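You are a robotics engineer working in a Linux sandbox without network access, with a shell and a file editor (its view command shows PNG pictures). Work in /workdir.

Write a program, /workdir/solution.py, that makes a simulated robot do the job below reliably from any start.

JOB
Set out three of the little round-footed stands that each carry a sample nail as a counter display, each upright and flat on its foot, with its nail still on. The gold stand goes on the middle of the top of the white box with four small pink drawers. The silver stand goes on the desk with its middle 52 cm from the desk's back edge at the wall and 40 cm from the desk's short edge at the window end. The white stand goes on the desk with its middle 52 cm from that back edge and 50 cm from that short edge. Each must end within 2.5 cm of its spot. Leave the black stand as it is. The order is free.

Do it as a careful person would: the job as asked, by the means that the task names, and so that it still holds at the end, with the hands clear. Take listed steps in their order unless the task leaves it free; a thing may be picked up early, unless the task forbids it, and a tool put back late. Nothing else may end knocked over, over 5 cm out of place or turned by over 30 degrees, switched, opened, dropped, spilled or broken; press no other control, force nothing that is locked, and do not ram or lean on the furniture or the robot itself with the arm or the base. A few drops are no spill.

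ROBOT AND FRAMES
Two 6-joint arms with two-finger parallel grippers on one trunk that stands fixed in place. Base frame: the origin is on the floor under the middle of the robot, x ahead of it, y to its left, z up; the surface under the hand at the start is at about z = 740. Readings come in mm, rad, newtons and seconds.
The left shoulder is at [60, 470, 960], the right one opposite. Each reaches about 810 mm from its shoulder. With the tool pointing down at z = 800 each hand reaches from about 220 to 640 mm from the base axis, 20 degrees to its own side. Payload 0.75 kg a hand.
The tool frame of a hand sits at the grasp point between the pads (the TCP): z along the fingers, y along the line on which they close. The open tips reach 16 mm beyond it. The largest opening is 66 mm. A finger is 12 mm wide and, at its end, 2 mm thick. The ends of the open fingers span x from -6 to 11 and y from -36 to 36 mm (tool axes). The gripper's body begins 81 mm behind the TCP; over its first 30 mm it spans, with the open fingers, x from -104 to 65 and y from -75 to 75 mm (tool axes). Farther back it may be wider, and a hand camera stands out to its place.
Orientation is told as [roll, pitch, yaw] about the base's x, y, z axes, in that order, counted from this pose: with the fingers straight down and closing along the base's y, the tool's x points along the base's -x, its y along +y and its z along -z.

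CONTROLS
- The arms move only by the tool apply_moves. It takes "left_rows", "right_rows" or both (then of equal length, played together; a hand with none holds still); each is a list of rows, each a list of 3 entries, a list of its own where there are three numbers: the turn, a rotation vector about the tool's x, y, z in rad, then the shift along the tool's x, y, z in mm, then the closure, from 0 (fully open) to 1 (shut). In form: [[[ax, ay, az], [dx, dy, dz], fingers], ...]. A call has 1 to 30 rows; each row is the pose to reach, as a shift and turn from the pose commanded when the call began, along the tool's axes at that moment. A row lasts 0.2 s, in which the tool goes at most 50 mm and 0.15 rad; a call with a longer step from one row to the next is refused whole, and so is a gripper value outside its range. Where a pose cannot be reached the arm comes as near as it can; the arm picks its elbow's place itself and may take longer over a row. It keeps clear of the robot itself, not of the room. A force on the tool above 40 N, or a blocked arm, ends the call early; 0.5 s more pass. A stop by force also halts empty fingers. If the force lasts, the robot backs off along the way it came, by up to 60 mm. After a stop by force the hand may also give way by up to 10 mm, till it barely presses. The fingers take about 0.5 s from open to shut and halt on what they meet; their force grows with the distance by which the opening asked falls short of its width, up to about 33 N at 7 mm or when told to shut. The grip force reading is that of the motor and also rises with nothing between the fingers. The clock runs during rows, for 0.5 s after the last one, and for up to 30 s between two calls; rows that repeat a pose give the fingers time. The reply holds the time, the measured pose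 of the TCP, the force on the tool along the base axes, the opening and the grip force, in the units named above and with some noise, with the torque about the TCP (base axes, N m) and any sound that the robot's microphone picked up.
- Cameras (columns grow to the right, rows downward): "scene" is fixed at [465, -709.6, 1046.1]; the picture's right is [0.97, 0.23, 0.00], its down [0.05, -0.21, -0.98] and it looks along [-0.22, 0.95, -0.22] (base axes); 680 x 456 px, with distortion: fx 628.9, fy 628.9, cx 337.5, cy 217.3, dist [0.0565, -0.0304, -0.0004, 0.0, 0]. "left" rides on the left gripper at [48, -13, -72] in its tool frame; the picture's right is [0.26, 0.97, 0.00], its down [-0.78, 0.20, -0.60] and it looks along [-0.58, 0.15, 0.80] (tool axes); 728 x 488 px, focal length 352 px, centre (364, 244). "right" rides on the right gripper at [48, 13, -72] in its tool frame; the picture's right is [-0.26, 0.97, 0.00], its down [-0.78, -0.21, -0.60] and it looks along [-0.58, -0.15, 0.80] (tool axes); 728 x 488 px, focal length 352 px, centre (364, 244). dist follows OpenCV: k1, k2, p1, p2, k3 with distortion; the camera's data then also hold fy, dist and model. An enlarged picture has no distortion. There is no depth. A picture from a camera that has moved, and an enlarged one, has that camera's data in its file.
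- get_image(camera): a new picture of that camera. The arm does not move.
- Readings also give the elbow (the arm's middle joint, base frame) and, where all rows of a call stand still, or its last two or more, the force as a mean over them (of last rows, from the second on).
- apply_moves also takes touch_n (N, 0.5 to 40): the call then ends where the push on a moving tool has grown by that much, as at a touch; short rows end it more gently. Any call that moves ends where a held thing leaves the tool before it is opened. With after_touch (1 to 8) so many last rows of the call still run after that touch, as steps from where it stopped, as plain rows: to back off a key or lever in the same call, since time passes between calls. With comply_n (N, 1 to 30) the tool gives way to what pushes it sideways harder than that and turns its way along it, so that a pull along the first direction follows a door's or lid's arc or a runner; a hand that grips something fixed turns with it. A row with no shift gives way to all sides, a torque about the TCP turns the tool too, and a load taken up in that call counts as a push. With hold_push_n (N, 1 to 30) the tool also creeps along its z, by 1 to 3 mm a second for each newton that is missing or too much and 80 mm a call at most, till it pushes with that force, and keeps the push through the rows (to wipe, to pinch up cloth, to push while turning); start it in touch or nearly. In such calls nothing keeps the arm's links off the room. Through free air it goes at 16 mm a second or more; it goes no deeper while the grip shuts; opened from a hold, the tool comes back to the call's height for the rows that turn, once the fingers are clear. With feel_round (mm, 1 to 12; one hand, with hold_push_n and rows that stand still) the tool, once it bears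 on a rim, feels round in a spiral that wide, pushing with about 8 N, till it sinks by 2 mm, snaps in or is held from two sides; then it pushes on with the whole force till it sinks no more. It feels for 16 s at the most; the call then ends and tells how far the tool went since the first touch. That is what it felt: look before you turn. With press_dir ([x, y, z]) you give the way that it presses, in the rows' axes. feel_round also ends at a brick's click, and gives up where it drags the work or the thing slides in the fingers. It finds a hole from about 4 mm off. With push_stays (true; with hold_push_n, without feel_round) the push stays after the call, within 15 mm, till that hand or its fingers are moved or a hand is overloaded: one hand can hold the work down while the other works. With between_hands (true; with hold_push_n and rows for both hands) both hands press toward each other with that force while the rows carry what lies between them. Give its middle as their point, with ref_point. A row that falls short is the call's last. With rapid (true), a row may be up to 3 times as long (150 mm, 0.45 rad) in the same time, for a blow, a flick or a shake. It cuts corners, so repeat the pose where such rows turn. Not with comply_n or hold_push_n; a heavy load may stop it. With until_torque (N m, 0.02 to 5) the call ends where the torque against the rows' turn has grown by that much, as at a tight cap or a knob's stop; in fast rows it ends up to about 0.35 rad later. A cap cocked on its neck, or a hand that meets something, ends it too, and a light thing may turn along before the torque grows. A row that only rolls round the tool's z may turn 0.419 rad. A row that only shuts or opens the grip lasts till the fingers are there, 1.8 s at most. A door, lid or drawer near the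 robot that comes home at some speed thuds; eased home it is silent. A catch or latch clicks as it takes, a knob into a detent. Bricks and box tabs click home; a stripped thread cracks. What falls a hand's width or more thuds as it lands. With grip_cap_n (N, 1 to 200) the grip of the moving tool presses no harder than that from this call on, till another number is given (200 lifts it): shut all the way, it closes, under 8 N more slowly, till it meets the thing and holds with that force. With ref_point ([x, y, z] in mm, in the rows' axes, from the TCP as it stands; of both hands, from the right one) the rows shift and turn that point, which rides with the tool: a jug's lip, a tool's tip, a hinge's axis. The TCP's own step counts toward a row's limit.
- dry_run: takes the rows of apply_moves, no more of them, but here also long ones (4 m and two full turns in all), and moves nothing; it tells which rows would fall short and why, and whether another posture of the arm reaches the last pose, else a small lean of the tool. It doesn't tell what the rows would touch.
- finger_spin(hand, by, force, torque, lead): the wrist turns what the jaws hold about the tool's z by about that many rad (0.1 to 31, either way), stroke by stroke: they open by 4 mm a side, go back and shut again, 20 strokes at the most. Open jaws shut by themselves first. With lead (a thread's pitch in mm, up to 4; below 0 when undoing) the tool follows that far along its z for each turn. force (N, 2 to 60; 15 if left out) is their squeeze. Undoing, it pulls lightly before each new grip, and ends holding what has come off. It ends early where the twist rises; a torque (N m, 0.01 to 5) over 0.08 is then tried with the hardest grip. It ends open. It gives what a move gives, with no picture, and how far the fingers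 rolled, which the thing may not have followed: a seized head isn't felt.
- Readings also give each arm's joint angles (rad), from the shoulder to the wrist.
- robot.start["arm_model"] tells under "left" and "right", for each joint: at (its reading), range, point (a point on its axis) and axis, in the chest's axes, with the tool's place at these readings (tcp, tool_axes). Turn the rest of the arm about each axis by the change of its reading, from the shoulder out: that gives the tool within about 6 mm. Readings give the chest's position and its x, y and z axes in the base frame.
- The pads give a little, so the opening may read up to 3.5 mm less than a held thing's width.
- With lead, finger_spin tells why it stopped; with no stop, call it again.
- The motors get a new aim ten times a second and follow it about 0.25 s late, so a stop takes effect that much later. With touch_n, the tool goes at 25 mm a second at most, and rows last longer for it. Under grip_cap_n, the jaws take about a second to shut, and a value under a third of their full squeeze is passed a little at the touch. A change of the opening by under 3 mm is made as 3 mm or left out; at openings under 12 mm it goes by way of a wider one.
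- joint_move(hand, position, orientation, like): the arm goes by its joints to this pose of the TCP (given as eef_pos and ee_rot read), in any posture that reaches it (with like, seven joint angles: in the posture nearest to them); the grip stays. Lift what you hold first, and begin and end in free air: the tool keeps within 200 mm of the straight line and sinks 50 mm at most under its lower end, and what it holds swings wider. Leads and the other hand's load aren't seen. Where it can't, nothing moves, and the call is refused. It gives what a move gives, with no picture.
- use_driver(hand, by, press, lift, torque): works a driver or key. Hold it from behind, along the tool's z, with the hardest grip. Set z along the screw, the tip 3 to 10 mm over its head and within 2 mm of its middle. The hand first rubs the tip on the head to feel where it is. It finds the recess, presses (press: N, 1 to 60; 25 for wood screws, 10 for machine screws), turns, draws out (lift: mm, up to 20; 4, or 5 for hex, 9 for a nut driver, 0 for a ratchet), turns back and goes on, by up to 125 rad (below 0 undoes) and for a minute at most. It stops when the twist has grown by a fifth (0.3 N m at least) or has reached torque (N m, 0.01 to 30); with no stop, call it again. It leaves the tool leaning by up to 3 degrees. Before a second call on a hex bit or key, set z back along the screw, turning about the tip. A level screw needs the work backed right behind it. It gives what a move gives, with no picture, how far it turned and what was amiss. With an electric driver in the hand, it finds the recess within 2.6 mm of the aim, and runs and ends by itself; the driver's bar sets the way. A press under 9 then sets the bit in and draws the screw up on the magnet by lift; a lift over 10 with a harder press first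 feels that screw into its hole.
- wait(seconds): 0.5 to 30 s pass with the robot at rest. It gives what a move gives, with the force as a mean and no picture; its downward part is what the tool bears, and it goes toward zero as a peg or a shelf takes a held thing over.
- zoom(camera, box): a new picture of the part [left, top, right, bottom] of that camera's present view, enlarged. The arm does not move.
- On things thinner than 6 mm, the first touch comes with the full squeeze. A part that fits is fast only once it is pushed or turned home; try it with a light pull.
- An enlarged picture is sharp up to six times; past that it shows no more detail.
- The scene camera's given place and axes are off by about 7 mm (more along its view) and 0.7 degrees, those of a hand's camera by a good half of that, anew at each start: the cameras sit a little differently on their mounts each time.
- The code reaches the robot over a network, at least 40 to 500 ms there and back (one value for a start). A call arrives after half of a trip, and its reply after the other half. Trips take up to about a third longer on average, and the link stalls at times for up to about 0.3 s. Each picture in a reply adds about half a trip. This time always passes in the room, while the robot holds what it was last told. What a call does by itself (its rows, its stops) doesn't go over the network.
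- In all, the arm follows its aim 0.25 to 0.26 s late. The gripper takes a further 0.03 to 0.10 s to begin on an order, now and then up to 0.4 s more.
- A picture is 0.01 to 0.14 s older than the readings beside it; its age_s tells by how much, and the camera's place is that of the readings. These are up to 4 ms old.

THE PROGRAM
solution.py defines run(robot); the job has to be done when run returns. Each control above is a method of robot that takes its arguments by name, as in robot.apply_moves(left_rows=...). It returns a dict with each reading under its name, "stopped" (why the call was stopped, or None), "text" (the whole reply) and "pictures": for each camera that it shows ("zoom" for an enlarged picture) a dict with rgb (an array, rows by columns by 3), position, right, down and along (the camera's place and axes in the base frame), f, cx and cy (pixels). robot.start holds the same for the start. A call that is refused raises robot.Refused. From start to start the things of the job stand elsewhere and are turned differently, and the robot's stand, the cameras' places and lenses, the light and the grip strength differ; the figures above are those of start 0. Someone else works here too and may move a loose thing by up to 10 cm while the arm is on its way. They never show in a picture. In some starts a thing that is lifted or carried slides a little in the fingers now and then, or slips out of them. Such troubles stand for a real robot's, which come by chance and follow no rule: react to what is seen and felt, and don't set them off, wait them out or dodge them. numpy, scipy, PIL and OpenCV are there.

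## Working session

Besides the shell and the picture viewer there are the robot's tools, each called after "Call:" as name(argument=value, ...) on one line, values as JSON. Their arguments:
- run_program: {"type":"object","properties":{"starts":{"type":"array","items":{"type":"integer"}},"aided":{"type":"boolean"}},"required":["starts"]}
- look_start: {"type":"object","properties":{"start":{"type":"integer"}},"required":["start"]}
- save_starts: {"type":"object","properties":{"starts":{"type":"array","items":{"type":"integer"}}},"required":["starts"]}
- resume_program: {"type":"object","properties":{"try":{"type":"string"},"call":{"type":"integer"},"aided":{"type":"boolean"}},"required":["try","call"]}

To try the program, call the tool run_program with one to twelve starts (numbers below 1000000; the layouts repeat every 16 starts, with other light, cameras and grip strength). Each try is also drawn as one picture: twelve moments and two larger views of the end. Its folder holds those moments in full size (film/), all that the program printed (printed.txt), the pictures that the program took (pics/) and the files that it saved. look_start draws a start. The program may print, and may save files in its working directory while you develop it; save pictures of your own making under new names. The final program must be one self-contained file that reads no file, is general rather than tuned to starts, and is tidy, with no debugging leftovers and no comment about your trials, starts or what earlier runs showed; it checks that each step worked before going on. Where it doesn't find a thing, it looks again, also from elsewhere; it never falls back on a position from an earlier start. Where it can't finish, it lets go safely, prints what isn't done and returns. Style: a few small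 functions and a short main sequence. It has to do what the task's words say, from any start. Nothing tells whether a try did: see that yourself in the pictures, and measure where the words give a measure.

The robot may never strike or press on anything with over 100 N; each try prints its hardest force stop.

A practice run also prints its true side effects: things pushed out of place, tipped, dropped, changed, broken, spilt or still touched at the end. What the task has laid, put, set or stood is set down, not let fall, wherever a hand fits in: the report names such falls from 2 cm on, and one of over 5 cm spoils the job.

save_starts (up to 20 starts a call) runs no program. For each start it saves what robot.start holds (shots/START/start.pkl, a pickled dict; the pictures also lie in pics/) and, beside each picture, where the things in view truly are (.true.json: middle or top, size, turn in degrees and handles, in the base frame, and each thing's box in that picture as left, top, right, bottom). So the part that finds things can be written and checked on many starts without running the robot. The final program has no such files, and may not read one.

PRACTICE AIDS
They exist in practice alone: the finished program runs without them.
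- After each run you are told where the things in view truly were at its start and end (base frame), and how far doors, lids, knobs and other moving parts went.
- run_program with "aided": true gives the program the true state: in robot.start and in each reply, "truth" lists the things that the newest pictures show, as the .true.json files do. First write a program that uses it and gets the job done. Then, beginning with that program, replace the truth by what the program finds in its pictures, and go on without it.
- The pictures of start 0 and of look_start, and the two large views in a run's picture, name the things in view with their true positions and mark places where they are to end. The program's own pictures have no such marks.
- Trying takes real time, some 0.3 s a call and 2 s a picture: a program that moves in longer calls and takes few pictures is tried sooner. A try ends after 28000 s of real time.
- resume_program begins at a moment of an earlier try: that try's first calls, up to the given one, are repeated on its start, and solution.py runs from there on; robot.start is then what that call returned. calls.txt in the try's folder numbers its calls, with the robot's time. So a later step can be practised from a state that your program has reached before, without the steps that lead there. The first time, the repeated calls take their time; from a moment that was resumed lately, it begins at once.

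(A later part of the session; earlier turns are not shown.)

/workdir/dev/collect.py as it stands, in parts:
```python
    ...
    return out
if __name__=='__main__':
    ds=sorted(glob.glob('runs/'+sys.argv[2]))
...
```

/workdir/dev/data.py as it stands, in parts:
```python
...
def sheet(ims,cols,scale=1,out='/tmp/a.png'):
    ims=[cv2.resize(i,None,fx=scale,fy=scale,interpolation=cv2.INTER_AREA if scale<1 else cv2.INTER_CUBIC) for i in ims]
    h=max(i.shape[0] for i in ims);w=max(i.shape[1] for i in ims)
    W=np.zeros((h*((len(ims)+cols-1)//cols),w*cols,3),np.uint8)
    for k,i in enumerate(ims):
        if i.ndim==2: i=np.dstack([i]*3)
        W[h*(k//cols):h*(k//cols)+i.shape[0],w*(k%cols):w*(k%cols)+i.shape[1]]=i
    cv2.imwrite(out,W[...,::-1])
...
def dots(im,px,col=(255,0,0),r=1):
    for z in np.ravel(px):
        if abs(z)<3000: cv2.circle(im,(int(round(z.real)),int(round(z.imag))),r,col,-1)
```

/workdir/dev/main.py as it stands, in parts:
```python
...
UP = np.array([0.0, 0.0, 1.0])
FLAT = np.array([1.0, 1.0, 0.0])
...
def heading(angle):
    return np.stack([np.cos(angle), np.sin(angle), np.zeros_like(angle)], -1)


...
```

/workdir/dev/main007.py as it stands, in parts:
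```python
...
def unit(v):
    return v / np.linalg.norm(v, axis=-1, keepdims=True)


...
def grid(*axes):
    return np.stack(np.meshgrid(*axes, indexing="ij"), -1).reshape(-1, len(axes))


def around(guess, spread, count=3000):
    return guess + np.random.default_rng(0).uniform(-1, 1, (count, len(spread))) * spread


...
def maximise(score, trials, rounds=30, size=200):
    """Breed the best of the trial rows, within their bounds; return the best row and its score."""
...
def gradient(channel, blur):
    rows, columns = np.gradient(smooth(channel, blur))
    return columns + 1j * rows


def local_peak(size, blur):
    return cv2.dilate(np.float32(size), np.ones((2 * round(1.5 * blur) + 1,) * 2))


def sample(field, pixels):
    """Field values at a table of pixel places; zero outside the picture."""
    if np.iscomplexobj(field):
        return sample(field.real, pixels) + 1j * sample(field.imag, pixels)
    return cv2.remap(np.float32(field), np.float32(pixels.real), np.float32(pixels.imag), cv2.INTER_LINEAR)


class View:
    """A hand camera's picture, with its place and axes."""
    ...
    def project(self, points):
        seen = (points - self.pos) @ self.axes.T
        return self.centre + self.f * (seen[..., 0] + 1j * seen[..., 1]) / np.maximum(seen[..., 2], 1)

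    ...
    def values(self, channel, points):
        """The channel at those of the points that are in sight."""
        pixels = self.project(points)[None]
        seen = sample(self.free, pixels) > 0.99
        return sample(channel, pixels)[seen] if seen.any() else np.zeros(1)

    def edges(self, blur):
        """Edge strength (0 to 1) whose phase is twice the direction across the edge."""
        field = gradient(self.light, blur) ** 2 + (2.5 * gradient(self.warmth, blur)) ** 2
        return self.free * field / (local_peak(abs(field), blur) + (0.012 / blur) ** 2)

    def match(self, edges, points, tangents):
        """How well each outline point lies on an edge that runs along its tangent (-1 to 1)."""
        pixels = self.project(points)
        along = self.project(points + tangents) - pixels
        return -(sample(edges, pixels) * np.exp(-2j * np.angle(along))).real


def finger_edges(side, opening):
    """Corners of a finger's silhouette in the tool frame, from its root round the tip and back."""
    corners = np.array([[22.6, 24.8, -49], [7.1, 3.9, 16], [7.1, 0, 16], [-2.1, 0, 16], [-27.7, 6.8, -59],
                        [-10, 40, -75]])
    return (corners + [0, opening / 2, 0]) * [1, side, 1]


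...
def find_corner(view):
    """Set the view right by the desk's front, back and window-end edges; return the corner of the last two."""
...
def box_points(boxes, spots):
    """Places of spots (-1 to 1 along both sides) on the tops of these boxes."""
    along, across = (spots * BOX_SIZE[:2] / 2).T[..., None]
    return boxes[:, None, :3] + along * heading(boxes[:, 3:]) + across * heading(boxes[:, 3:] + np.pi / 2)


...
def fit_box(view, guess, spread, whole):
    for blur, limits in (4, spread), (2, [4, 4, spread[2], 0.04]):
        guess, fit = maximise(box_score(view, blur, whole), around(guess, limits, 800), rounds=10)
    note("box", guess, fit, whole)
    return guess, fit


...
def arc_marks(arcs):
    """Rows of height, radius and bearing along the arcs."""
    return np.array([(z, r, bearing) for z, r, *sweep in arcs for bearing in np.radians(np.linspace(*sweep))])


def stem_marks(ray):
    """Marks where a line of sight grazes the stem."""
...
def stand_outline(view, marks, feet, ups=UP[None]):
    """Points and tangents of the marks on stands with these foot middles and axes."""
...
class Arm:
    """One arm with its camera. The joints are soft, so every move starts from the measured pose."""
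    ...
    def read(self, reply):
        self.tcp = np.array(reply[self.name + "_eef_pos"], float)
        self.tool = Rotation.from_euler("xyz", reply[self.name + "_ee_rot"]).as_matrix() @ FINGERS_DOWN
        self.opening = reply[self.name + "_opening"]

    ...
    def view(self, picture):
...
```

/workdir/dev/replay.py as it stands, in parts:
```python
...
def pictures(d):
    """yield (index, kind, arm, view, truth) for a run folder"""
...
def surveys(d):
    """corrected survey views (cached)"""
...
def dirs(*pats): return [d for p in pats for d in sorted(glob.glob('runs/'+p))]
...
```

```bash
cd /workdir && cat > dev/t6.py <<'E'
from replay import *
import multiprocessing as mp
def evidence(view,tool,opening,blur):
    points,outward=[],[]
    for side in (-1,1):
        root,tip,inner,lower,lower_root,_=M.finger_edges(side,opening)@tool.T+view.tcp
        for start,end,share,count in (tip,root,0.4,12),(inner,lower,1,6),(lower,lower_root,0.4,12):
            line=np.linspace(start,start+share*(end-start),count+2)[1:-1]
            pixels=view.project(line); normal=1j*(pixels[-1]-pixels[0])
            inside=view.project((tip+root+lower+lower_root)/4)-pixels[0]
            points+=list(line); outward+=[-normal/abs(normal)*np.sign((inside/normal).real)]*count
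    slope=M.gradient(view.light,blur); slope/=M.local_peak(abs(slope),blur)+0.2/blur
    points=np.array(points)
    return lambda shifts:(M.sample(slope,view.project(points-(shifts@tool.T)[:,None]))*np.conj(outward)).real.mean(1)
def seat(shots):
    s=np.zeros(3)
    for blur,spread in (5,15),(1.5,3):
        E=[evidence(*x,blur) for x in shots]
        s,f=M.maximise(lambda r:np.mean([e(r) for e in E],0),M.around(s,[spread]*3))
    return np.r_[s,f]
def one(d):
    st,L=pickle.load(open(d+'/log.pkl','rb')); rb=types.SimpleNamespace(start=st); out=''
    for h in('left','right'):
        a=M.Arm(rb,h); shots=[(M.View(st['pictures'][h],a.tcp),a.tool,a.opening)]
        for n,k,r in L:
            if n=='apply_moves' and h+'_rows' in k: a.read(r)
            if n=='get_image' and k['camera']==h and a.opening>35: shots.append((M.View(r['pictures'][h],a.tcp),a.tool,a.opening))
        ref=seat(shots[:7]+shots[7:][-7:])
        out+=f'{d} {h} {len(shots)} ref {ref}\n'
        out+='    '+' '.join('%.1f(%.2f)'%(np.linalg.norm(s[:3]-ref[:3]),s[3]) for s in [seat([x]) for x in shots[:7]])+' | first3 %s\n'%(seat(shots[:3])-ref)
    return out
with mp.Pool(2) as p: print(''.join(p.map(one,dirs('007*'))))
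E
time python3 dev/t6.py
```

```text
runs/007_start100 left 26 ref [-1.11  3.16 -3.95  0.65]
    0.3(0.67) 0.2(0.72) 0.3(0.73) 0.3(0.72) 0.1(0.66) 0.5(0.65) 0.1(0.65) | first3 [ 0.05 -0.   -0.04  0.03]
runs/007_start100 right 6 ref [-5.95 -2.91  3.54  0.52]
    0.6(0.63) 0.1(0.53) 0.1(0.55) 0.3(0.61) 0.3(0.60) 0.3(0.50) | first3 [ 0.11 -0.03  0.08  0.  ]
runs/007_start101 left 25 ref [6.52 1.25 0.29 0.56]
    0.2(0.53) 0.5(0.69) 0.1(0.67) 0.2(0.67) 4.0(0.41) 0.2(0.65) 0.4(0.62) | first3 [-0.07 -0.    0.23  0.06]
runs/007_start101 right 6 ref [-8.13  5.88  4.88  0.51]
    0.2(0.64) 0.2(0.55) 0.3(0.56) 0.5(0.57) 0.3(0.55) 0.6(0.58) | first3 [-0.06  0.05 -0.18  0.04]
runs/007_start102 left 24 ref [-0.53  1.3   6.39  0.56]
    0.1(0.68) 0.3(0.70) 0.4(0.71) 0.5(0.70) 0.3(0.59) 0.5(0.62) 0.5(0.67) | first3 [-0.05  0.01  0.14  0.1 ]
runs/007_start102 right 11 ref [-1.76 -5.74 -0.33  0.55]
    0.2(0.67) 0.5(0.60) 0.3(0.64) 0.5(0.65) 0.6(0.67) 0.4(0.55) 0.6(0.62) | first3 [-0.15 -0.07 -0.14  0.06]
runs/007_start103 left 17 ref [ 0.69  2.75 -1.37  0.61]
    0.3(0.67) 0.6(0.70) 0.3(0.70) 0.2(0.69) 0.3(0.63) 0.3(0.72) 0.4(0.64) | first3 [0.01 0.04 0.16 0.01]
runs/007_start103 right 19 ref [-4.71 -2.38 -2.63  0.46]
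    0.6(0.65) 0.5(0.56) 0.3(0.63) 0.5(0.65) 0.3(0.66) 0.8(0.66) 0.3(0.46) | first3 [-0.19  0.23 -0.18  0.1 ]
runs/007_start104 left 25 ref [ 0.48  0.25 -3.22  0.57]
    0.4(0.55) 0.4(0.66) 0.3(0.67) 0.5(0.65) 7.4(0.43) 0.2(0.62) 0.2(0.65) | first3 [ 0.11 -0.07 -0.05  0.01]
runs/007_start104 right 6 ref [-1.97 -4.15 -2.34  0.51]
    0.4(0.62) 0.5(0.61) 0.2(0.58) 0.2(0.60) 1.4(0.56) 0.5(0.61) | first3 [-0.06 -0.06 -0.07  0.08]
runs/007_start105 left 41 ref [ 0.82 -5.33  0.93  0.56]
    0.4(0.60) 0.3(0.69) 0.8(0.67) 0.3(0.66) 6.1(0.43) 0.4(0.61) 0.5(0.65) | first3 [ 0.05 -0.33 -0.25  0.05]
runs/007_start105 right 18 ref [-3.34 -2.36  6.24  0.53]
    0.4(0.62) 0.6(0.57) 0.7(0.61) 0.6(0.63) 0.5(0.64) 0.3(0.48) 0.4(0.59) | first3 [ 0.25 -0.09 -0.25 -0.01]
runs/007_start106 left 17 ref [-2.45 -0.98 -2.12  0.61]
    0.4(0.66) 0.2(0.70) 0.1(0.71) 0.2(0.71) 0.6(0.59) 0.6(0.70) 0.2(0.60) | first3 [0.05 0.12 0.03 0.06]
runs/007_start106 right 15 ref [ 0.58  1.19 -1.84  0.48]
    0.6(0.56) 0.2(0.54) 0.6(0.46) 0.4(0.54) 0.9(0.46) 1.0(0.54) 0.4(0.48) | first3 [-0.03 -0.02 -0.21  0.04]
runs/007_start107 left 89 ref [ 0.64 -2.19  6.22  0.56]
    0.3(0.57) 0.4(0.64) 0.2(0.67) 0.2(0.66) 6.2(0.43) 0.5(0.65) 0.4(0.66) | first3 [ 0.06 -0.12 -0.05  0.02]
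runs/007_start107 right 21 ref [ 3.14  1.17 -3.91  0.54]
    0.5(0.63) 0.3(0.62) 0.3(0.63) 0.2(0.65) 0.3(0.65) 0.5(0.57) 0.2(0.60) | first3 [ 0.21  0.07 -0.16  0.04]
runs/007_start108 left 58 ref [-5.29  1.48  7.5   0.35]
    0.4(0.43) 9.8(0.57) 10.4(0.54) 9.9(0.55) 0.6(0.42) 10.4(0.56) 10.1(0.59) | first3 [ 0.15  0.25  0.01 -0.01]
runs/007_start108 right 11 ref [-3.98  0.53 -0.14  0.51]
    0.2(0.59) 0.3(0.52) 0.3(0.57) 0.5(0.60) 0.1(0.59) 18.8(0.36) 0.2(0.56) | first3 [ 0.1  -0.13 -0.14  0.02]
runs/007_start109 left 25 ref [ 2.15 -0.74 -3.52  0.58]
    0.3(0.62) 0.2(0.70) 0.3(0.69) 0.4(0.68) 7.1(0.46) 0.6(0.66) 0.7(0.69) | first3 [-0.11 -0.07  0.03  0.05]
runs/007_start109 right 6 ref [-2.98  3.05  0.29  0.57]
    0.1(0.68) 0.5(0.65) 0.1(0.62) 0.5(0.62) 0.6(0.62) 0.7(0.65) | first3 [-0.01  0.09 -0.05  0.05]
runs/007_start97 left 115 ref [-5.77  0.97 -0.14  0.58]
    0.3(0.60) 0.2(0.66) 0.3(0.70) 0.3(0.71) 0.3(0.61) 0.4(0.60) 0.3(0.66) | first3 [ 0.06 -0.07 -0.1   0.06]
runs/007_start97 right 18 ref [  4.82  -1.11 -11.93   0.59]
    0.3(0.71) 0.2(0.62) 0.4(0.66) 0.2(0.68) 0.3(0.68) 0.3(0.50) 0.2(0.63) | first3 [-0.03 -0.07 -0.16  0.05]
runs/007_start99 left 26 ref [-2.75  4.11  6.24  0.58]
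    0.2(0.61) 0.4(0.69) 0.4(0.67) 0.3(0.67) 0.6(0.51) 0.2(0.64) 0.6(0.66) | first3 [0.17 0.02 0.08 0.06]
runs/007_start99 right 6 ref [ 3.   -0.51  2.31  0.59]
    0.2(0.68) 0.4(0.63) 0.2(0.62) 0.3(0.62) 0.4(0.62) 0.3(0.65) | first3 [-0.1   0.01 -0.13  0.01]

real	0m19.999s
user	0m34.079s
sys	0m3.451s
```

```bash
cd /workdir && cat > dev/t7.py <<'E'
import re,glob,sys,numpy as np
np.set_printoptions(suppress=True,linewidth=200,precision=1)
def nums(s): return np.array([float(x) for x in re.findall(r'-?\d+\.?\d*',s)])
for d in sum([sorted(glob.glob('runs/'+p)) for p in sys.argv[1:]],[]):
    L=open(d+'/log.txt').read().split('\n')
    T={}
    for l in L:
        if l.startswith('SCENE'): break
        for n,c in re.findall(r'(gold|silver|white|black|nail a)[ p]* \[(.*?)\]',l) if l.startswith('    pic') else []: T[n]=nums(c)[:2]
    S={n:nums(c)[:2] for n,c in re.findall(r'(gold|silver|white|black) \[(.*?)\]',l)}
    C=np.array([nums(x)[:3] for x in L if x.startswith('corner')]); c=np.median(C,0)
    a=np.array([complex(*S[n]) for n in S]); b=np.array([complex(*T[n]) for n in S])
    k=np.vdot(b-b.mean(),a-a.mean())/np.vdot(b-b.mean(),b-b.mean())
    g=S['gold']; s=abs(k)
    print(d[5:],len(S),'scale %.3f rot %.1f'%(s,np.degrees(np.angle(k))),'depth/820 %.3f'%((c[1]-c[0])/820),'sd',C.std(0),'rel gold',np.array([c[0]-g[0]+160,c[1]-g[0]-660,c[2]-g[1]-410]),'scaled',np.array([(c[0]-g[0])/s+160,(c[1]-g[0])/s-660,(c[2]-g[1])/s-410]))
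E
python3 dev/t7.py '006*' '007*'
```

```text
006_start0 3 scale 1.000 rot 0.0 depth/820 0.990 sd [0.6 2.7 0.3] rel gold [ 2.  -6.1 -2.4] scaled [ 1.9 -5.9 -2.2]
006_start14 3 scale 1.005 rot 0.2 depth/820 0.993 sd [0.7 2.7 0.8] rel gold [ 0.4 -5.4  0.2] scaled [ 1.3 -8.9 -2. ]
006_start2 4 scale 1.010 rot 0.2 depth/820 0.936 sd [3.4 3.6 0.9] rel gold [47.9 -4.7 -0.4] scaled [ 49.  -10.9  -4.3]
007_start100 4 scale 1.006 rot 0.3 depth/820 0.986 sd [1.  3.6 2. ] rel gold [ -0.2 -11.5   0.2] scaled [  0.7 -15.5  -2.2]
007_start101 4 scale 1.000 rot -0.2 depth/820 0.931 sd [2.5 1.7 0.7] rel gold [52.1 -4.8 -2. ] scaled [52.  -4.7 -1.9]
007_start102 3 scale 1.004 rot -0.0 depth/820 0.986 sd [0.1 0.8 0.6] rel gold [  0.9 -10.7  -1.4] scaled [  1.5 -13.3  -3. ]
007_start103 4 scale 1.013 rot 0.2 depth/820 0.994 sd [0.3 0.8 0.2] rel gold [-1.2 -6.5  0.6] scaled [  0.9 -15.1  -4.8]
007_start104 4 scale 1.007 rot 0.2 depth/820 0.936 sd [2.7 2.6 1.5] rel gold [50.1 -2.2  0.6] scaled [50.9 -6.6 -2.2]
007_start105 4 scale 0.989 rot -0.0 depth/820 0.982 sd [0.5 1.5 0.6] rel gold [  2.4 -12.   -0.7] scaled [ 0.7 -5.   3.7]
007_start106 4 scale 1.006 rot 0.3 depth/820 0.987 sd [0.5 2.2 1.7] rel gold [ -0.1 -11.   -1.3] scaled [  0.9 -14.9  -3.8]
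007_start107 4 scale 1.013 rot -0.3 depth/820 0.934 sd [2.3 1.5 1.7] rel gold [47.1 -7.   0.2] scaled [ 48.6 -15.4  -5. ]
007_start108 4 scale 0.975 rot 0.0 depth/820 0.967 sd [0.8 3.4 1.6] rel gold [  1.8 -25.1 -11.4] scaled [-2.3 -8.7 -1.1]
007_start109 4 scale 1.001 rot -0.2 depth/820 0.930 sd [2.5 2.7 0.5] rel gold [50.8 -6.2 -2.1] scaled [50.9 -6.8 -2.4]
007_start97 3 scale 1.011 rot 0.5 depth/820 0.989 sd [0.8 2.3 0.7] rel gold [ 1.8 -7.4 -1.4] scaled [  3.5 -14.5  -5.9]
007_start99 4 scale 1.005 rot -0.1 depth/820 0.935 sd [1.5 0.7 0.2] rel gold [49.7 -3.3 -0.1] scaled [50.2 -6.4 -2. ]
```

```bash
cd /workdir && cat > dev/t8.py <<'E'
from replay import *
R=pickle.load(open('/tmp/fits007.pkl','rb'))
def mk(r):
    v=M.View(dict(rgb=r['rgb'],f=r['f'],cx=0,cy=0,position=r['pos'],right=r['axes'][0],down=r['axes'][1],along=r['axes'][2]),None); v.centre=r['centre']; v.free=np.float32(r['free']); return v
if __name__=='__main__':
    seen=set(); out={}
    for r in R:
        k=(r['d'],r['near'][1])
        if r['kind']=='zoom' and r['fit']>0.33 and k not in seen:
            seen.add(k); v=mk(r)
            ray=M.unit(v.pos-r['foot']); side=M.unit(np.cross(M.UP,ray)); basis=np.array([side,np.cross(side,ray),ray])
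            marks=np.vstack([M.arc_marks(M.FOOT_ARCS+M.STEM_ARCS),M.stem_marks(ray)]); e=v.edges(1.5)
            p,f=M.maximise(lambda rows:v.match(e,*M.stand_outline(v,marks,r['foot']+rows@basis)).mean(1),M.around(np.zeros(3),[1.5,1.5,30],6000))
            z=(r['foot']+p@basis)[2]; out.setdefault(r['d'],{})[r['near'][1]]=(v.pos[2]-740)/(v.pos[2]-z)
    for d,o in out.items(): print(d,' '.join('%s %.3f'%x for x in sorted(o.items())),' mean %.3f'%np.mean(list(o.values())))
E
python3 dev/t8.py
```

```text
runs/007_start100 black 0.998 gold 0.991 silver 0.982 white 1.006  mean 0.994
runs/007_start101 black 0.986 gold 0.984 silver 0.967 white 0.996  mean 0.983
runs/007_start102 gold 0.988 silver 0.978 white 1.001  mean 0.989
runs/007_start103 black 1.007 gold 0.999 silver 0.994 white 1.009  mean 1.002
runs/007_start104 black 0.993 gold 0.991 silver 0.978 white 1.005  mean 0.992
runs/007_start105 black 0.984 gold 0.992 silver 0.997 white 0.994  mean 0.991
runs/007_start106 black 0.991 gold 0.989 silver 0.980 white 1.003  mean 0.991
runs/007_start107 black 0.993 gold 0.993 silver 0.975 white 1.009  mean 0.993
runs/007_start108 black 0.958 gold 0.962 silver 0.947 white 0.971  mean 0.959
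runs/007_start109 black 0.995 gold 0.990 silver 0.978 white 0.996  mean 0.990
runs/007_start97 gold 0.991 silver 0.996 white 1.001  mean 0.996
runs/007_start99 black 0.998 gold 0.992 silver 0.979 white 1.002  mean 0.993
```

```bash
cd /workdir && cat > dev/t5.py <<'E'
from replay import *
d='runs/007_start106'
ims=[]
for i,v,T in surveys(d):
    for n,t in T.items(): print(n,{k:x for k,x in t.items() if k in('centre','top','size','yaw')})
    break
for d in dirs('007_start106','007_start100','007_start101'):
    for i,n,a,v,T in pictures(d):
        c=M.find_corner(v); p=v.project(c-[0,200,0]); im=cv2.resize(np.uint8(255*(v.rgb/255)**0.7),None,fx=3,fy=3,interpolation=cv2.INTER_CUBIC)
        dots(im,v.project(c-np.linspace(0,1,15)[:,None]*[0,600,0])*3+1+1j)
        dots(im,v.project(c+[10,0,0]-np.linspace(0,1,15)[:,None]*[0,600,0])*3+1+1j,(0,255,0))
        x,y=int(p.real*3),int(p.imag*3); ims.append(im[y-160:y+160,x-500:x+500]); break
sheet(ims,1,1.4)
E
python3 dev/t5.py
```

```text
gold practice stand {'centre': [390.0, 40.0, 761.0], 'size': [44.0, 44.0, 43.0], 'yaw': -90.0}
nail art organiser {'centre': [502.0, 181.0, 785.0], 'size': [168.0, 116.0, 91.0], 'yaw': -86.0}
silver practice stand {'centre': [390.0, -60.0, 761.0], 'size': [44.0, 44.0, 43.0], 'yaw': -90.0}
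manicure desk {'top': [655.0, -500.0, 740.0], 'size': [1800.0, 340.0], 'yaw': -90.0}
white practice stand {'centre': [410.0, -170.0, 761.0], 'size': [44.0, 44.0, 43.0], 'yaw': -90.0}
used practice nail {'centre': [410.0, -280.0, 782.0], 'size': [14.0, 28.0, 8.0], 'yaw': -90.0}
case catch {'centre': [499.0, 333.0, 842.0]}
black practice stand {'centre': [410.0, -280.0, 761.0], 'size': [44.0, 44.0, 43.0], 'yaw': -90.0}
rough-edged practice nail {'centre': [410.0, -170.0, 782.0], 'size': [14.0, 28.0, 8.0], 'yaw': -90.0}
tips drawer {'centre': [496.0, 222.0, 800.0]}
case lid {'centre': [588.0, 375.0, 832.0]}
tools drawer {'centre': [496.0, 222.0, 757.0]}
cotton pad {'centre': [550.0, -320.0, 741.0]}
travel case {'centre': [583.0, 375.0, 788.0], 'size': [120.0, 183.0, 96.0], 'yaw': -90.0}
tape drawer {'centre': [502.0, 140.0, 800.0]}
natural practice nail {'centre': [390.0, -60.0, 782.0], 'size': [14.0, 28.0, 8.0], 'yaw': -90.0}
pad dish {'centre': [552.0, -200.0, 748.0], 'size': [132.0, 129.0, 16.0], 'yaw': -90.0}
spare drawer {'centre': [502.0, 140.0, 757.0]}
pink gel polish brush cap {'centre': [660.0, -80.0, 778.0], 'size': [18.0, 18.0, 62.0], 'yaw': -107.0}
dispenser lid {'centre': [664.0, -170.0, 838.0]}
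dispenser pump head {'centre': [665.0, -170.0, 786.0], 'size': [49.0, 48.0, 80.0], 'yaw': -90.0}
```

View /tmp/a.png

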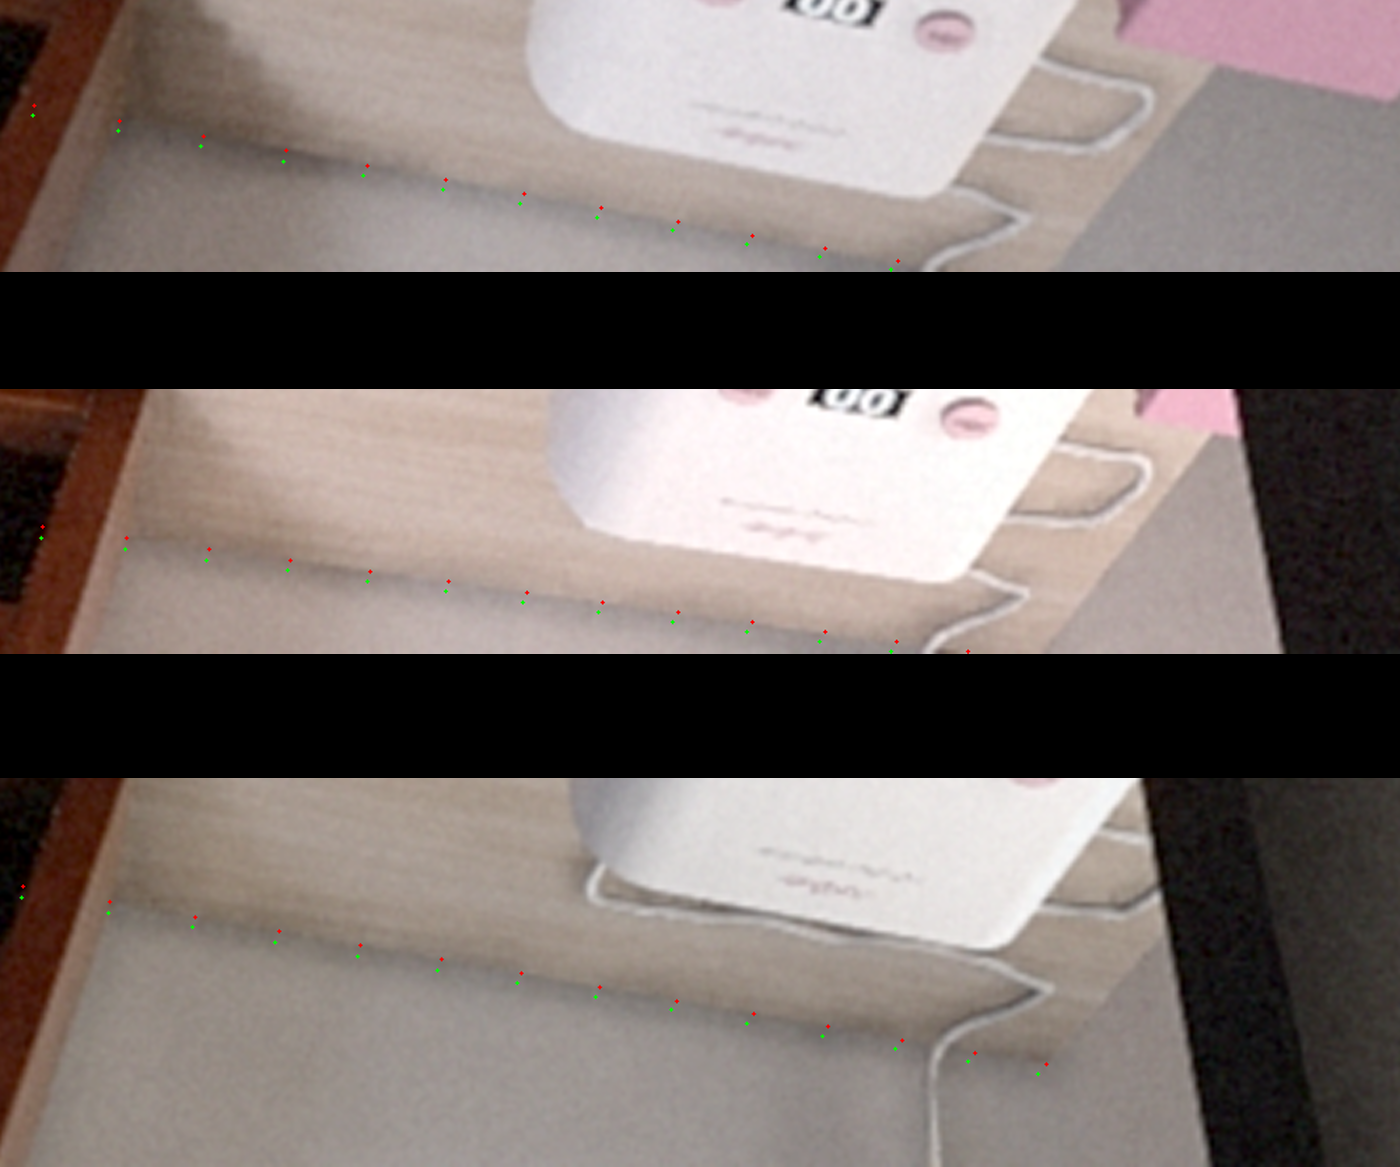

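```bash
cd /workdir && cat > dev/t9.py <<'E'
from t8 import *
from main import heading,unit,FLAT,UP
def feats(view,foot):
    facing=np.arctan2(*(view.pos-foot)[1::-1])
    ring=heading(facing+np.linspace(-np.pi,np.pi,48,endpoint=False)); near=ring[9:40]
    on=np.array([r*near+z*UP for r,z in((12,10.5),(15,9),(18,7))]); off=np.vstack([32*ring,40*ring])
    px=view.project(foot+on)
    light,warmth=[M.sample(c,px)-np.median(view.values(c,foot+off)) for c in(view.light,view.warmth)]
    l=light.mean(0); t=np.linspace(-1,1,len(l))
    res=l-np.polyval(np.polyfit(t,l,3),t)
    d2=abs(np.diff(l,2)).mean(); d1=abs(np.diff(l)).mean()
    stem=np.array([r*ring[15:34]+z*UP for r,z in((6.4,16),(6,24),(6.6,30))])
    sl=M.sample(view.light,view.project(foot+stem))-np.median(view.values(view.light,foot+off))
    return [res.std(),d1,d2,*np.percentile(light,[5,50,85]),np.median(warmth),abs(np.diff(sl)).mean(),np.percentile(sl,15)]
D={}
for r in R:
    if r['fit']>0.33 and r['near'][0]<40:
        k=(r['near'][1],'zoom' if r['kind']=='zoom' else {28:'100',12:'45'}.get(r['across'],'near'))
        D.setdefault(k,[]).append(feats(mk(r),r['foot']))
print('res d1 d2 p5 p50 p85 warm stemd stem15')
np.set_printoptions(precision=3)
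for k in sorted(D): a=np.array(D[k]); print(k,len(a),'\n  ',a.min(0),'\n  ',a.max(0))
E
python3 dev/t9.py
```

```text
res d1 d2 p5 p50 p85 warm stemd stem15
('black', 'zoom') 46 
   [ 0.075  0.041  0.05  -2.228 -1.831 -1.672 -0.195  0.057 -2.035] 
   [ 0.486  0.183  0.19  -1.898 -1.543 -1.107 -0.101  0.127 -1.505]
('gold', '100') 10 
   [ 0.358  0.151  0.103 -1.736 -0.779  0.155  0.649  0.044 -1.37 ] 
   [ 0.532  0.218  0.166 -1.089 -0.41   0.6    0.916  0.151 -0.72 ]
('gold', '45') 10 
   [ 0.417  0.171  0.123 -1.87  -0.942  0.185  0.712  0.033 -1.542] 
   [ 0.586  0.245  0.207 -1.217 -0.486  0.567  0.95   0.168 -0.643]
('gold', 'near') 24 
   [ 0.229  0.117  0.073 -2.281 -1.952 -1.235  0.45   0.056 -1.72 ] 
   [ 0.544  0.242  0.188 -1.706 -0.857  0.361  0.924  0.156 -0.764]
('gold', 'zoom') 65 
   [ 0.168  0.077  0.048 -1.943 -1.232 -0.711  0.726  0.045 -1.999] 
   [ 0.479  0.216  0.134 -0.932 -0.465  0.275  1.077  0.184 -0.567]
('silver', '100') 11 
   [ 0.321  0.191  0.237 -2.066 -0.683 -0.327 -0.126  0.028 -1.579] 
   [ 0.589  0.3    0.423 -1.252 -0.232  0.31  -0.063  0.263 -0.137]
('silver', '45') 11 
   [ 0.42   0.24   0.251 -2.286 -0.725 -0.321 -0.131  0.065 -1.056] 
   [ 0.676  0.35   0.516 -1.64  -0.257  0.319 -0.056  0.347 -0.138]
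('silver', 'near') 23 
   [ 0.265  0.255  0.339 -2.239 -1.555 -0.31  -0.202  0.223 -2.07 ] 
   [ 0.63   0.427  0.597 -1.812 -0.432  0.36  -0.098  0.411 -0.289]
('silver', 'zoom') 60 
   [ 0.128  0.086  0.096 -2.226 -1.042 -0.415 -0.123  0.029 -0.484] 
   [ 0.442  0.292  0.405 -0.847  0.094  0.593  0.02   0.185 -0.164]
('white', '100') 23 
   [ 0.001  0.001  0.002 -5.347 -0.066  0.05  -0.17   0.029 -0.517] 
   [ 0.599  0.135  0.266  0.068  0.237  0.393 -0.059  0.059 -0.184]
('white', '45') 9 
   [ 0.024  0.014  0.009 -0.447  0.09   0.18  -0.172  0.041 -0.606] 
   [ 0.082  0.037  0.02   0.042  0.2    0.418 -0.062  0.068 -0.323]
('white', 'near') 19 
   [ 0.046  0.028  0.017 -0.77   0.007  0.274 -0.168  0.034 -0.715] 
   [ 0.154  0.06   0.032 -0.328  0.321  0.465 -0.097  0.07  -0.334]
('white', 'zoom') 97 
   [ 0.007  0.007  0.004 -0.258  0.098  0.103 -0.175  0.014 -0.227] 
   [ 0.071  0.032  0.024  0.117  0.316  0.345 -0.007  0.036  0.113]
```

```bash
cd /workdir; grep -h -B1 BELOW runs/00[67]*/log.txt | grep ^box; python3 - <<'E'
import glob,re
rows=[]
for f in glob.glob('runs/00[67]*/log.txt'):
    for l in open(f):
        if l.startswith('zoomed'):
            m=re.match(r'zoomed (\w+) (\[.*?\]) \[.*?\] (\S+) \[.*?\] nail (\S+) (\S+)',l)
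            rows.append((float(m[5]),float(m[3]),m[1],m[2],m[4],f[5:-8]))
print(*sorted(r for r in rows if r[1]>0.33)[:14],sep='\n'); print()
print(*sorted((r for r in rows if 0.22<r[1]<0.42),key=lambda r:r[1]),sep='\n')
print(len(rows),sum(r[1]>0.33 for r in rows))
E
grep -h cpu runs/007*/log.txt | tr '\n' ' '; grep -e "cand" -e zoomed -e SCENE -e align runs/007_start108/log.txt | sed -n '/SCENE/,$p' | grep -e "\[36[0-9].* -\(19\|20\)" -e SCENE | cut -c1-150 | head
```

```text
box [505.3 238.7 834.3   1.4] 0.43 0.00
box [393.5 251.9 832.8   0.9] 0.53 0.00
box [529.5 144.3 832.4   1.4] 0.35 0.00
box [422.1 260.7 834.3   0.1] 0.49 0.00
box [476.1 203.0 836.4   1.8] 0.36 0.00
box [453.5 157.9 825.8   2.1] 0.34 0.00
box [458.4 163.4 819.4   2.1] 0.53 0.00
box [425.3 210.0 829.1   1.9] 0.62 0.00
box [364.6 159.7 830.3   0.4] 0.23 0.00
(0.37, 0.44, 'silver', '[465.2  41.0 740.0]', '62.6', '007_start105')
(0.37, 0.48, 'gold', '[346.0   4.8 740.0]', '17.9', '007_start108')
(0.44, 0.56, 'white', '[ 361.8 -177.6  740.0]', '5.4', '007_start97')
(0.45, 0.56, 'white', '[ 362.5 -177.2  740.0]', '5.1', '007_start97')
(0.45, 0.58, 'white', '[ 361.8 -177.7  740.0]', '4.2', '007_start97')
(0.45, 0.6, 'black', '[ 311.3 -276.9  740.0]', '6.9', '007_start109')
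(0.46, 0.56, 'white', '[ 361.8 -177.7  740.0]', '4.5', '007_start97')
(0.46, 0.57, 'white', '[ 361.4 -178.3  740.0]', '4.3', '007_start97')
(0.46, 0.6, 'black', '[ 313.2 -277.4  740.0]', '6.9', '007_start109')
(0.46, 0.61, 'black', '[ 312.5 -276.9  740.0]', '13.0', '007_start109')
(0.47, 0.44, 'black', '[ 365.2 -306.9  740.0]', '12.2', '007_start108')
(0.47, 0.57, 'black', '[ 316.9 -225.5  740.0]', '5.3', '007_start101')
(0.47, 0.57, 'black', '[ 317.0 -227.0  740.0]', '5.3', '007_start101')
(0.47, 0.61, 'black', '[ 306.7 -294.0  740.0]', '6.0', '007_start107')

(0.26, 0.23, 'silver', '[575.0 -24.5 740.0]', '164.1', '006_start2')
(0.33, 0.23, 'gold', '[448.9 312.3 740.0]', '175.3', '006_start2')
(0.18, 0.23, 'silver', '[471.7 282.7 740.0]', '-20.3', '007_start108')
(0.2, 0.23, 'silver', '[469.1 270.1 740.0]', '9.0', '006_start0')
(0.26, 0.23, 'white', '[392.2 277.8 740.0]', '-17.1', '007_start107')
(0.2, 0.23, 'white', '[535.9 298.7 740.0]', '150.6', '006_start14')
(0.22, 0.23, 'white', '[532.9 295.9 740.0]', '69.4', '006_start14')
(0.25, 0.23, 'white', '[535.9 289.2 740.0]', '168.8', '006_start14')
(0.3, 0.23, 'white', '[539.5 292.9 740.0]', '-169.1', '007_start102')
(0.34, 0.24, 'silver', '[578.1  27.0 740.0]', '170.7', '006_start2')
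(0.21, 0.24, 'white', '[537.0 296.5 740.0]', '68.3', '006_start14')
(0.22, 0.24, 'white', '[534.2 297.1 740.0]', '69.2', '006_start14')
(0.31, 0.25, 'gold', '[447.4 308.9 740.0]', '-132.0', '006_start2')
(0.34, 0.25, 'gold', '[440.7 310.6 740.0]', '175.4', '006_start2')
(0.22, 0.26, 'white', '[437.3 279.9 740.0]', '-28.2', '007_start107')
(0.2, 0.27, 'white', '[433.1 282.0 740.0]', '-10.9', '007_start107')
(0.21, 0.27, 'white', '[437.7 276.8 740.0]', '-8.1', '007_start107')
(0.26, 0.28, 'white', '[536.1 286.8 740.0]', '-101.6', '006_start14')
(0.19, 0.31, 'white', '[433.9 282.0 740.0]', '-176.3', '007_start107')
(0.54, 0.39, 'gold', '[444.7 163.8 831.0]', '11.3', '007_start108')
(0.8, 0.41, 'silver', '[343.3 -94.9 740.0]', '4.8', '007_start108')
(0.56, 0.41, 'gold', '[320.9   9.1 740.0]', '18.7', '007_start108')
396 308
cpu 19.5 cpu 18.8 cpu 21.1 cpu 25.2 cpu 19.1 cpu 38.0 cpu 24.4 cpu 86.1 cpu 41.4 cpu 18.8 cpu 95.7 cpu 19.7 SCENE [978.4 402.6 740.0] [448.1 158.7 831.0   2.1] gold [345.   5. 740.] silver [343. -95. 740.] white [ 364. -199.  740.] black [ 364. -308.  740.] 
SCENE [976.7 403.1 740.0] [452.8 157.8 831.0   2.1] silver [452.  -2. 740.] black [ 365. -307.  740.] gold [346.   5. 740.] ['white', 'gold']
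SCENE [978.6 403.7 740.0] [452.3 155.3 831.0   2.1] silver [453.  -1. 740.] white [ 364. -199.  740.] gold [321.   9. 740.] ['white', 'gold']
SCENE [976.3 402.9 740.0] [448.8 157.2 831.0   2.1] white [457. -98. 740.] silver [452.  -2. 740.] black [ 366. -306.  740.] gold [323.  10. 740.] ['g
SCENE [975.6 403.1 740.0] [448.0 158.2 831.0   2.1] white [457. -98. 740.] gold [427. 164. 831.] silver [452.  -2. 740.] ['gold']
SCENE [978.7 403.2 740.0] [449.5 158.1 831.0   2.1] white [458. -99. 740.] gold [445. 164. 831.] silver [453.  -2. 740.] []
```

```bash
cd /workdir && for d in runs/00[67]*; do echo $d $(grep ^corner $d/log.txt | head -3 | sed 's/corner \[[^]]*\] //; s/\] \[.*/]/'); done; sed -n '/^touch/,/^SCENE/p' runs/007_start108/log.txt | sed '/^SCENE/q' | grep -e "cand.* -\(19\|20\)" -e "^zoomed.* -\(19\|20\)" -e ^align -e ^box| cut -c1-150; grep -B8 BELOW runs/007_start99/log.txt | grep -v "  mv" | cut -c1-200; grep -e ^hold runs/007_start99/log.txt
```

```text
runs/006_start0 [0.38 0.49 0.30] [0.49 0.48 0.31] [0.49 0.48 0.31]
runs/006_start14 [0.49 0.50 0.24] [0.56 0.50 0.25] [0.56 0.50 0.25]
runs/006_start2 [0.26 0.48 0.28] [0.50 0.49 0.28] [0.53 0.48 0.29]
runs/007_start100 [0.60 0.37 0.22] [0.61 0.43 0.22] [0.62 0.43 0.22]
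runs/007_start101 [0.43 0.45 0.27] [0.58 0.44 0.26] [0.58 0.45 0.26]
runs/007_start102 [0.56 0.40 0.25] [0.61 0.43 0.27] [0.61 0.43 0.26]
runs/007_start103 [0.58 0.49 0.26] [0.59 0.49 0.28] [0.60 0.49 0.28]
runs/007_start104 [0.22 0.45 0.24] [0.44 0.45 0.25] [0.41 0.45 0.27]
runs/007_start105 [0.48 0.45 0.27] [0.54 0.50 0.29] [0.54 0.50 0.28]
runs/007_start106 [0.55 0.35 0.20] [0.60 0.42 0.24] [0.60 0.39 0.24]
runs/007_start107 [0.28 0.35 0.31] [0.49 0.36 0.33] [0.51 0.35 0.32]
runs/007_start108 [0.36 0.30 0.28] [0.36 0.31 0.30] [0.36 0.30 0.29]
runs/007_start109 [0.30 0.49 0.35] [0.45 0.49 0.36] [0.45 0.49 0.36]
runs/007_start97 [0.41 0.49 0.28] [0.48 0.48 0.29] [0.47 0.48 0.28]
runs/007_start99 [0.26 0.49 0.32] [0.46 0.49 0.32] [0.46 0.49 0.32]
align [ 0.20 -0.20  0.96] 0.59
box [449.2 156.7 831.0   2.1] 0.43 1.00
align [ 0.10 -0.00  0.20] 0.42
box [448.6 154.5 831.0   2.1] 0.32 1.00
align [ 0.01 -0.04  0.02] 0.50
box [447.3 155.8 831.0   2.1] 0.31 1.00
align [ 0.27 -0.20  0.69] 0.52
box [452.8 157.8 831.0   2.1] 0.48 1.00
align [ 0.04 -0.09  0.30] 0.43
box [451.7 156.9 831.0   2.1] 0.47 1.00
align [ 0.06 -0.11 -0.13] 0.49
box [451.4 156.6 831.0   2.1] 0.45 1.00
    pic 138 get_image gold p [288.0, 39.0, 870.0] t3 y-90.0 nail a [379.0, 168.0, 785.0] t0 y-159.0 silver [427.0, 48.0, 761.0] t0 y-52.0 white  [428.0, -46.0, 761.0] t0 y-94.0
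    pic 142 get_image gold p [374.0, 169.0, 870.0] t3 y-89.0 nail a [379.0, 168.0, 785.0] t0 y-159.0 silver [427.0, 48.0, 761.0] t0 y-52.0 white  [428.0, -46.0, 761.0] t0 y-94.0
box [364.6 159.7 830.3   0.4] 0.23 0.00
BELOW False
hold [-0.20 -0.26 -1.87] 762.0 [423.9  45.9 740.0]
hold [3.1 7.3 0.7] 762.0 [424.4 -54.3 740.0]
hold [-1.35 -1.48 -0.68] 853.0 [376.9 166.9 831.0]
```

```bash
cd /workdir && cat > dev/t5.py <<'E'
from replay import *
import re
ims=[]
for d in dirs('007_start99','007_start102','007_start105','007_start100','007_start101','007_start104'):
    L=open(d+'/log.txt').read().split('\n'); k=[j for j,l in enumerate(L) if l.startswith('BELOW')][0]
    idx=int(L[k-2].split()[1]); b=np.array([float(x) for x in re.findall(r'-?\d+\.?\d*',L[k-1])][:4])
    for i,n,a,v,T in pictures(d):
        if i==idx:
            b,f=M.fit_box(v,b,[3,3,2,0.07],False)
            im=np.uint8(v.rgb).copy(); s=np.linspace(-1,1,30); rim=np.vstack([M.grid([-1,1],s),M.grid(s,[-1,1])])
            dots(im,v.project(M.box_points(b[None],rim)),r=2); ims.append(im)
sheet(ims,2)
E
python3 dev/t5.py
```

```text
(no output)
```

View /tmp/a.png

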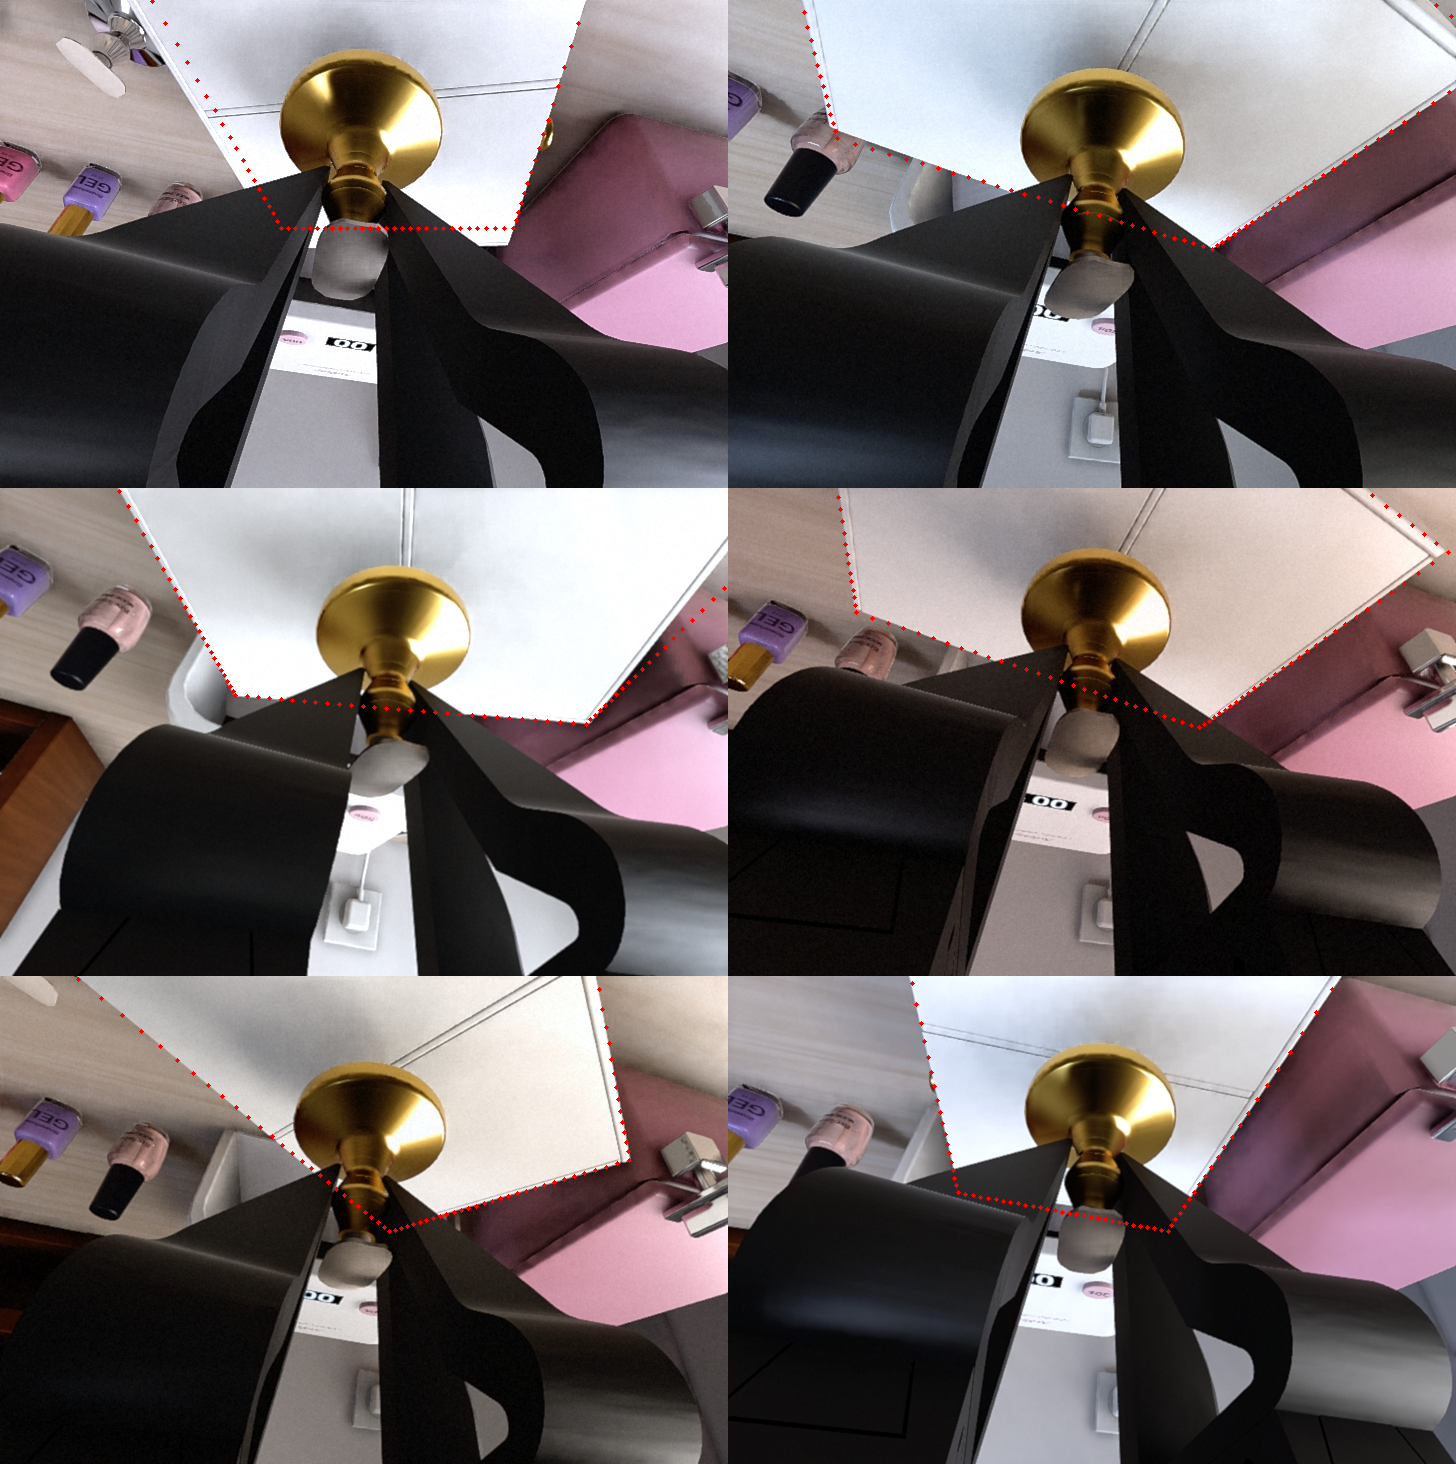

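```bash
cd /workdir && cat > dev/t10.py <<'E'
from replay import *
import multiprocessing as mp, itertools
def one(d):
    out=[]
    for i,v,T in itertools.islice(surveys(d),22):
        if v.axes[2,0]>0.56 or True:
            out.append(dict(d=d,i=i,T=T,rgb=np.uint8(v.rgb),f=v.f,centre=v.centre,pos=v.pos,axes=v.axes,free=np.uint8(v.free),tcp=v.tcp))
    return out
with mp.Pool(2) as p: S=sum(p.map(one,dirs('006*','007*'),1),[])
pickle.dump(S,open('/tmp/surv007.pkl','wb')); print(len(S))
sheet([s['rgb'] for s in S if '108' in s['d']][2:8],2)
E
time python3 dev/t10.py
```

```text
275
real	0m34.664s
user	1m3.407s
sys	0m2.753s
```

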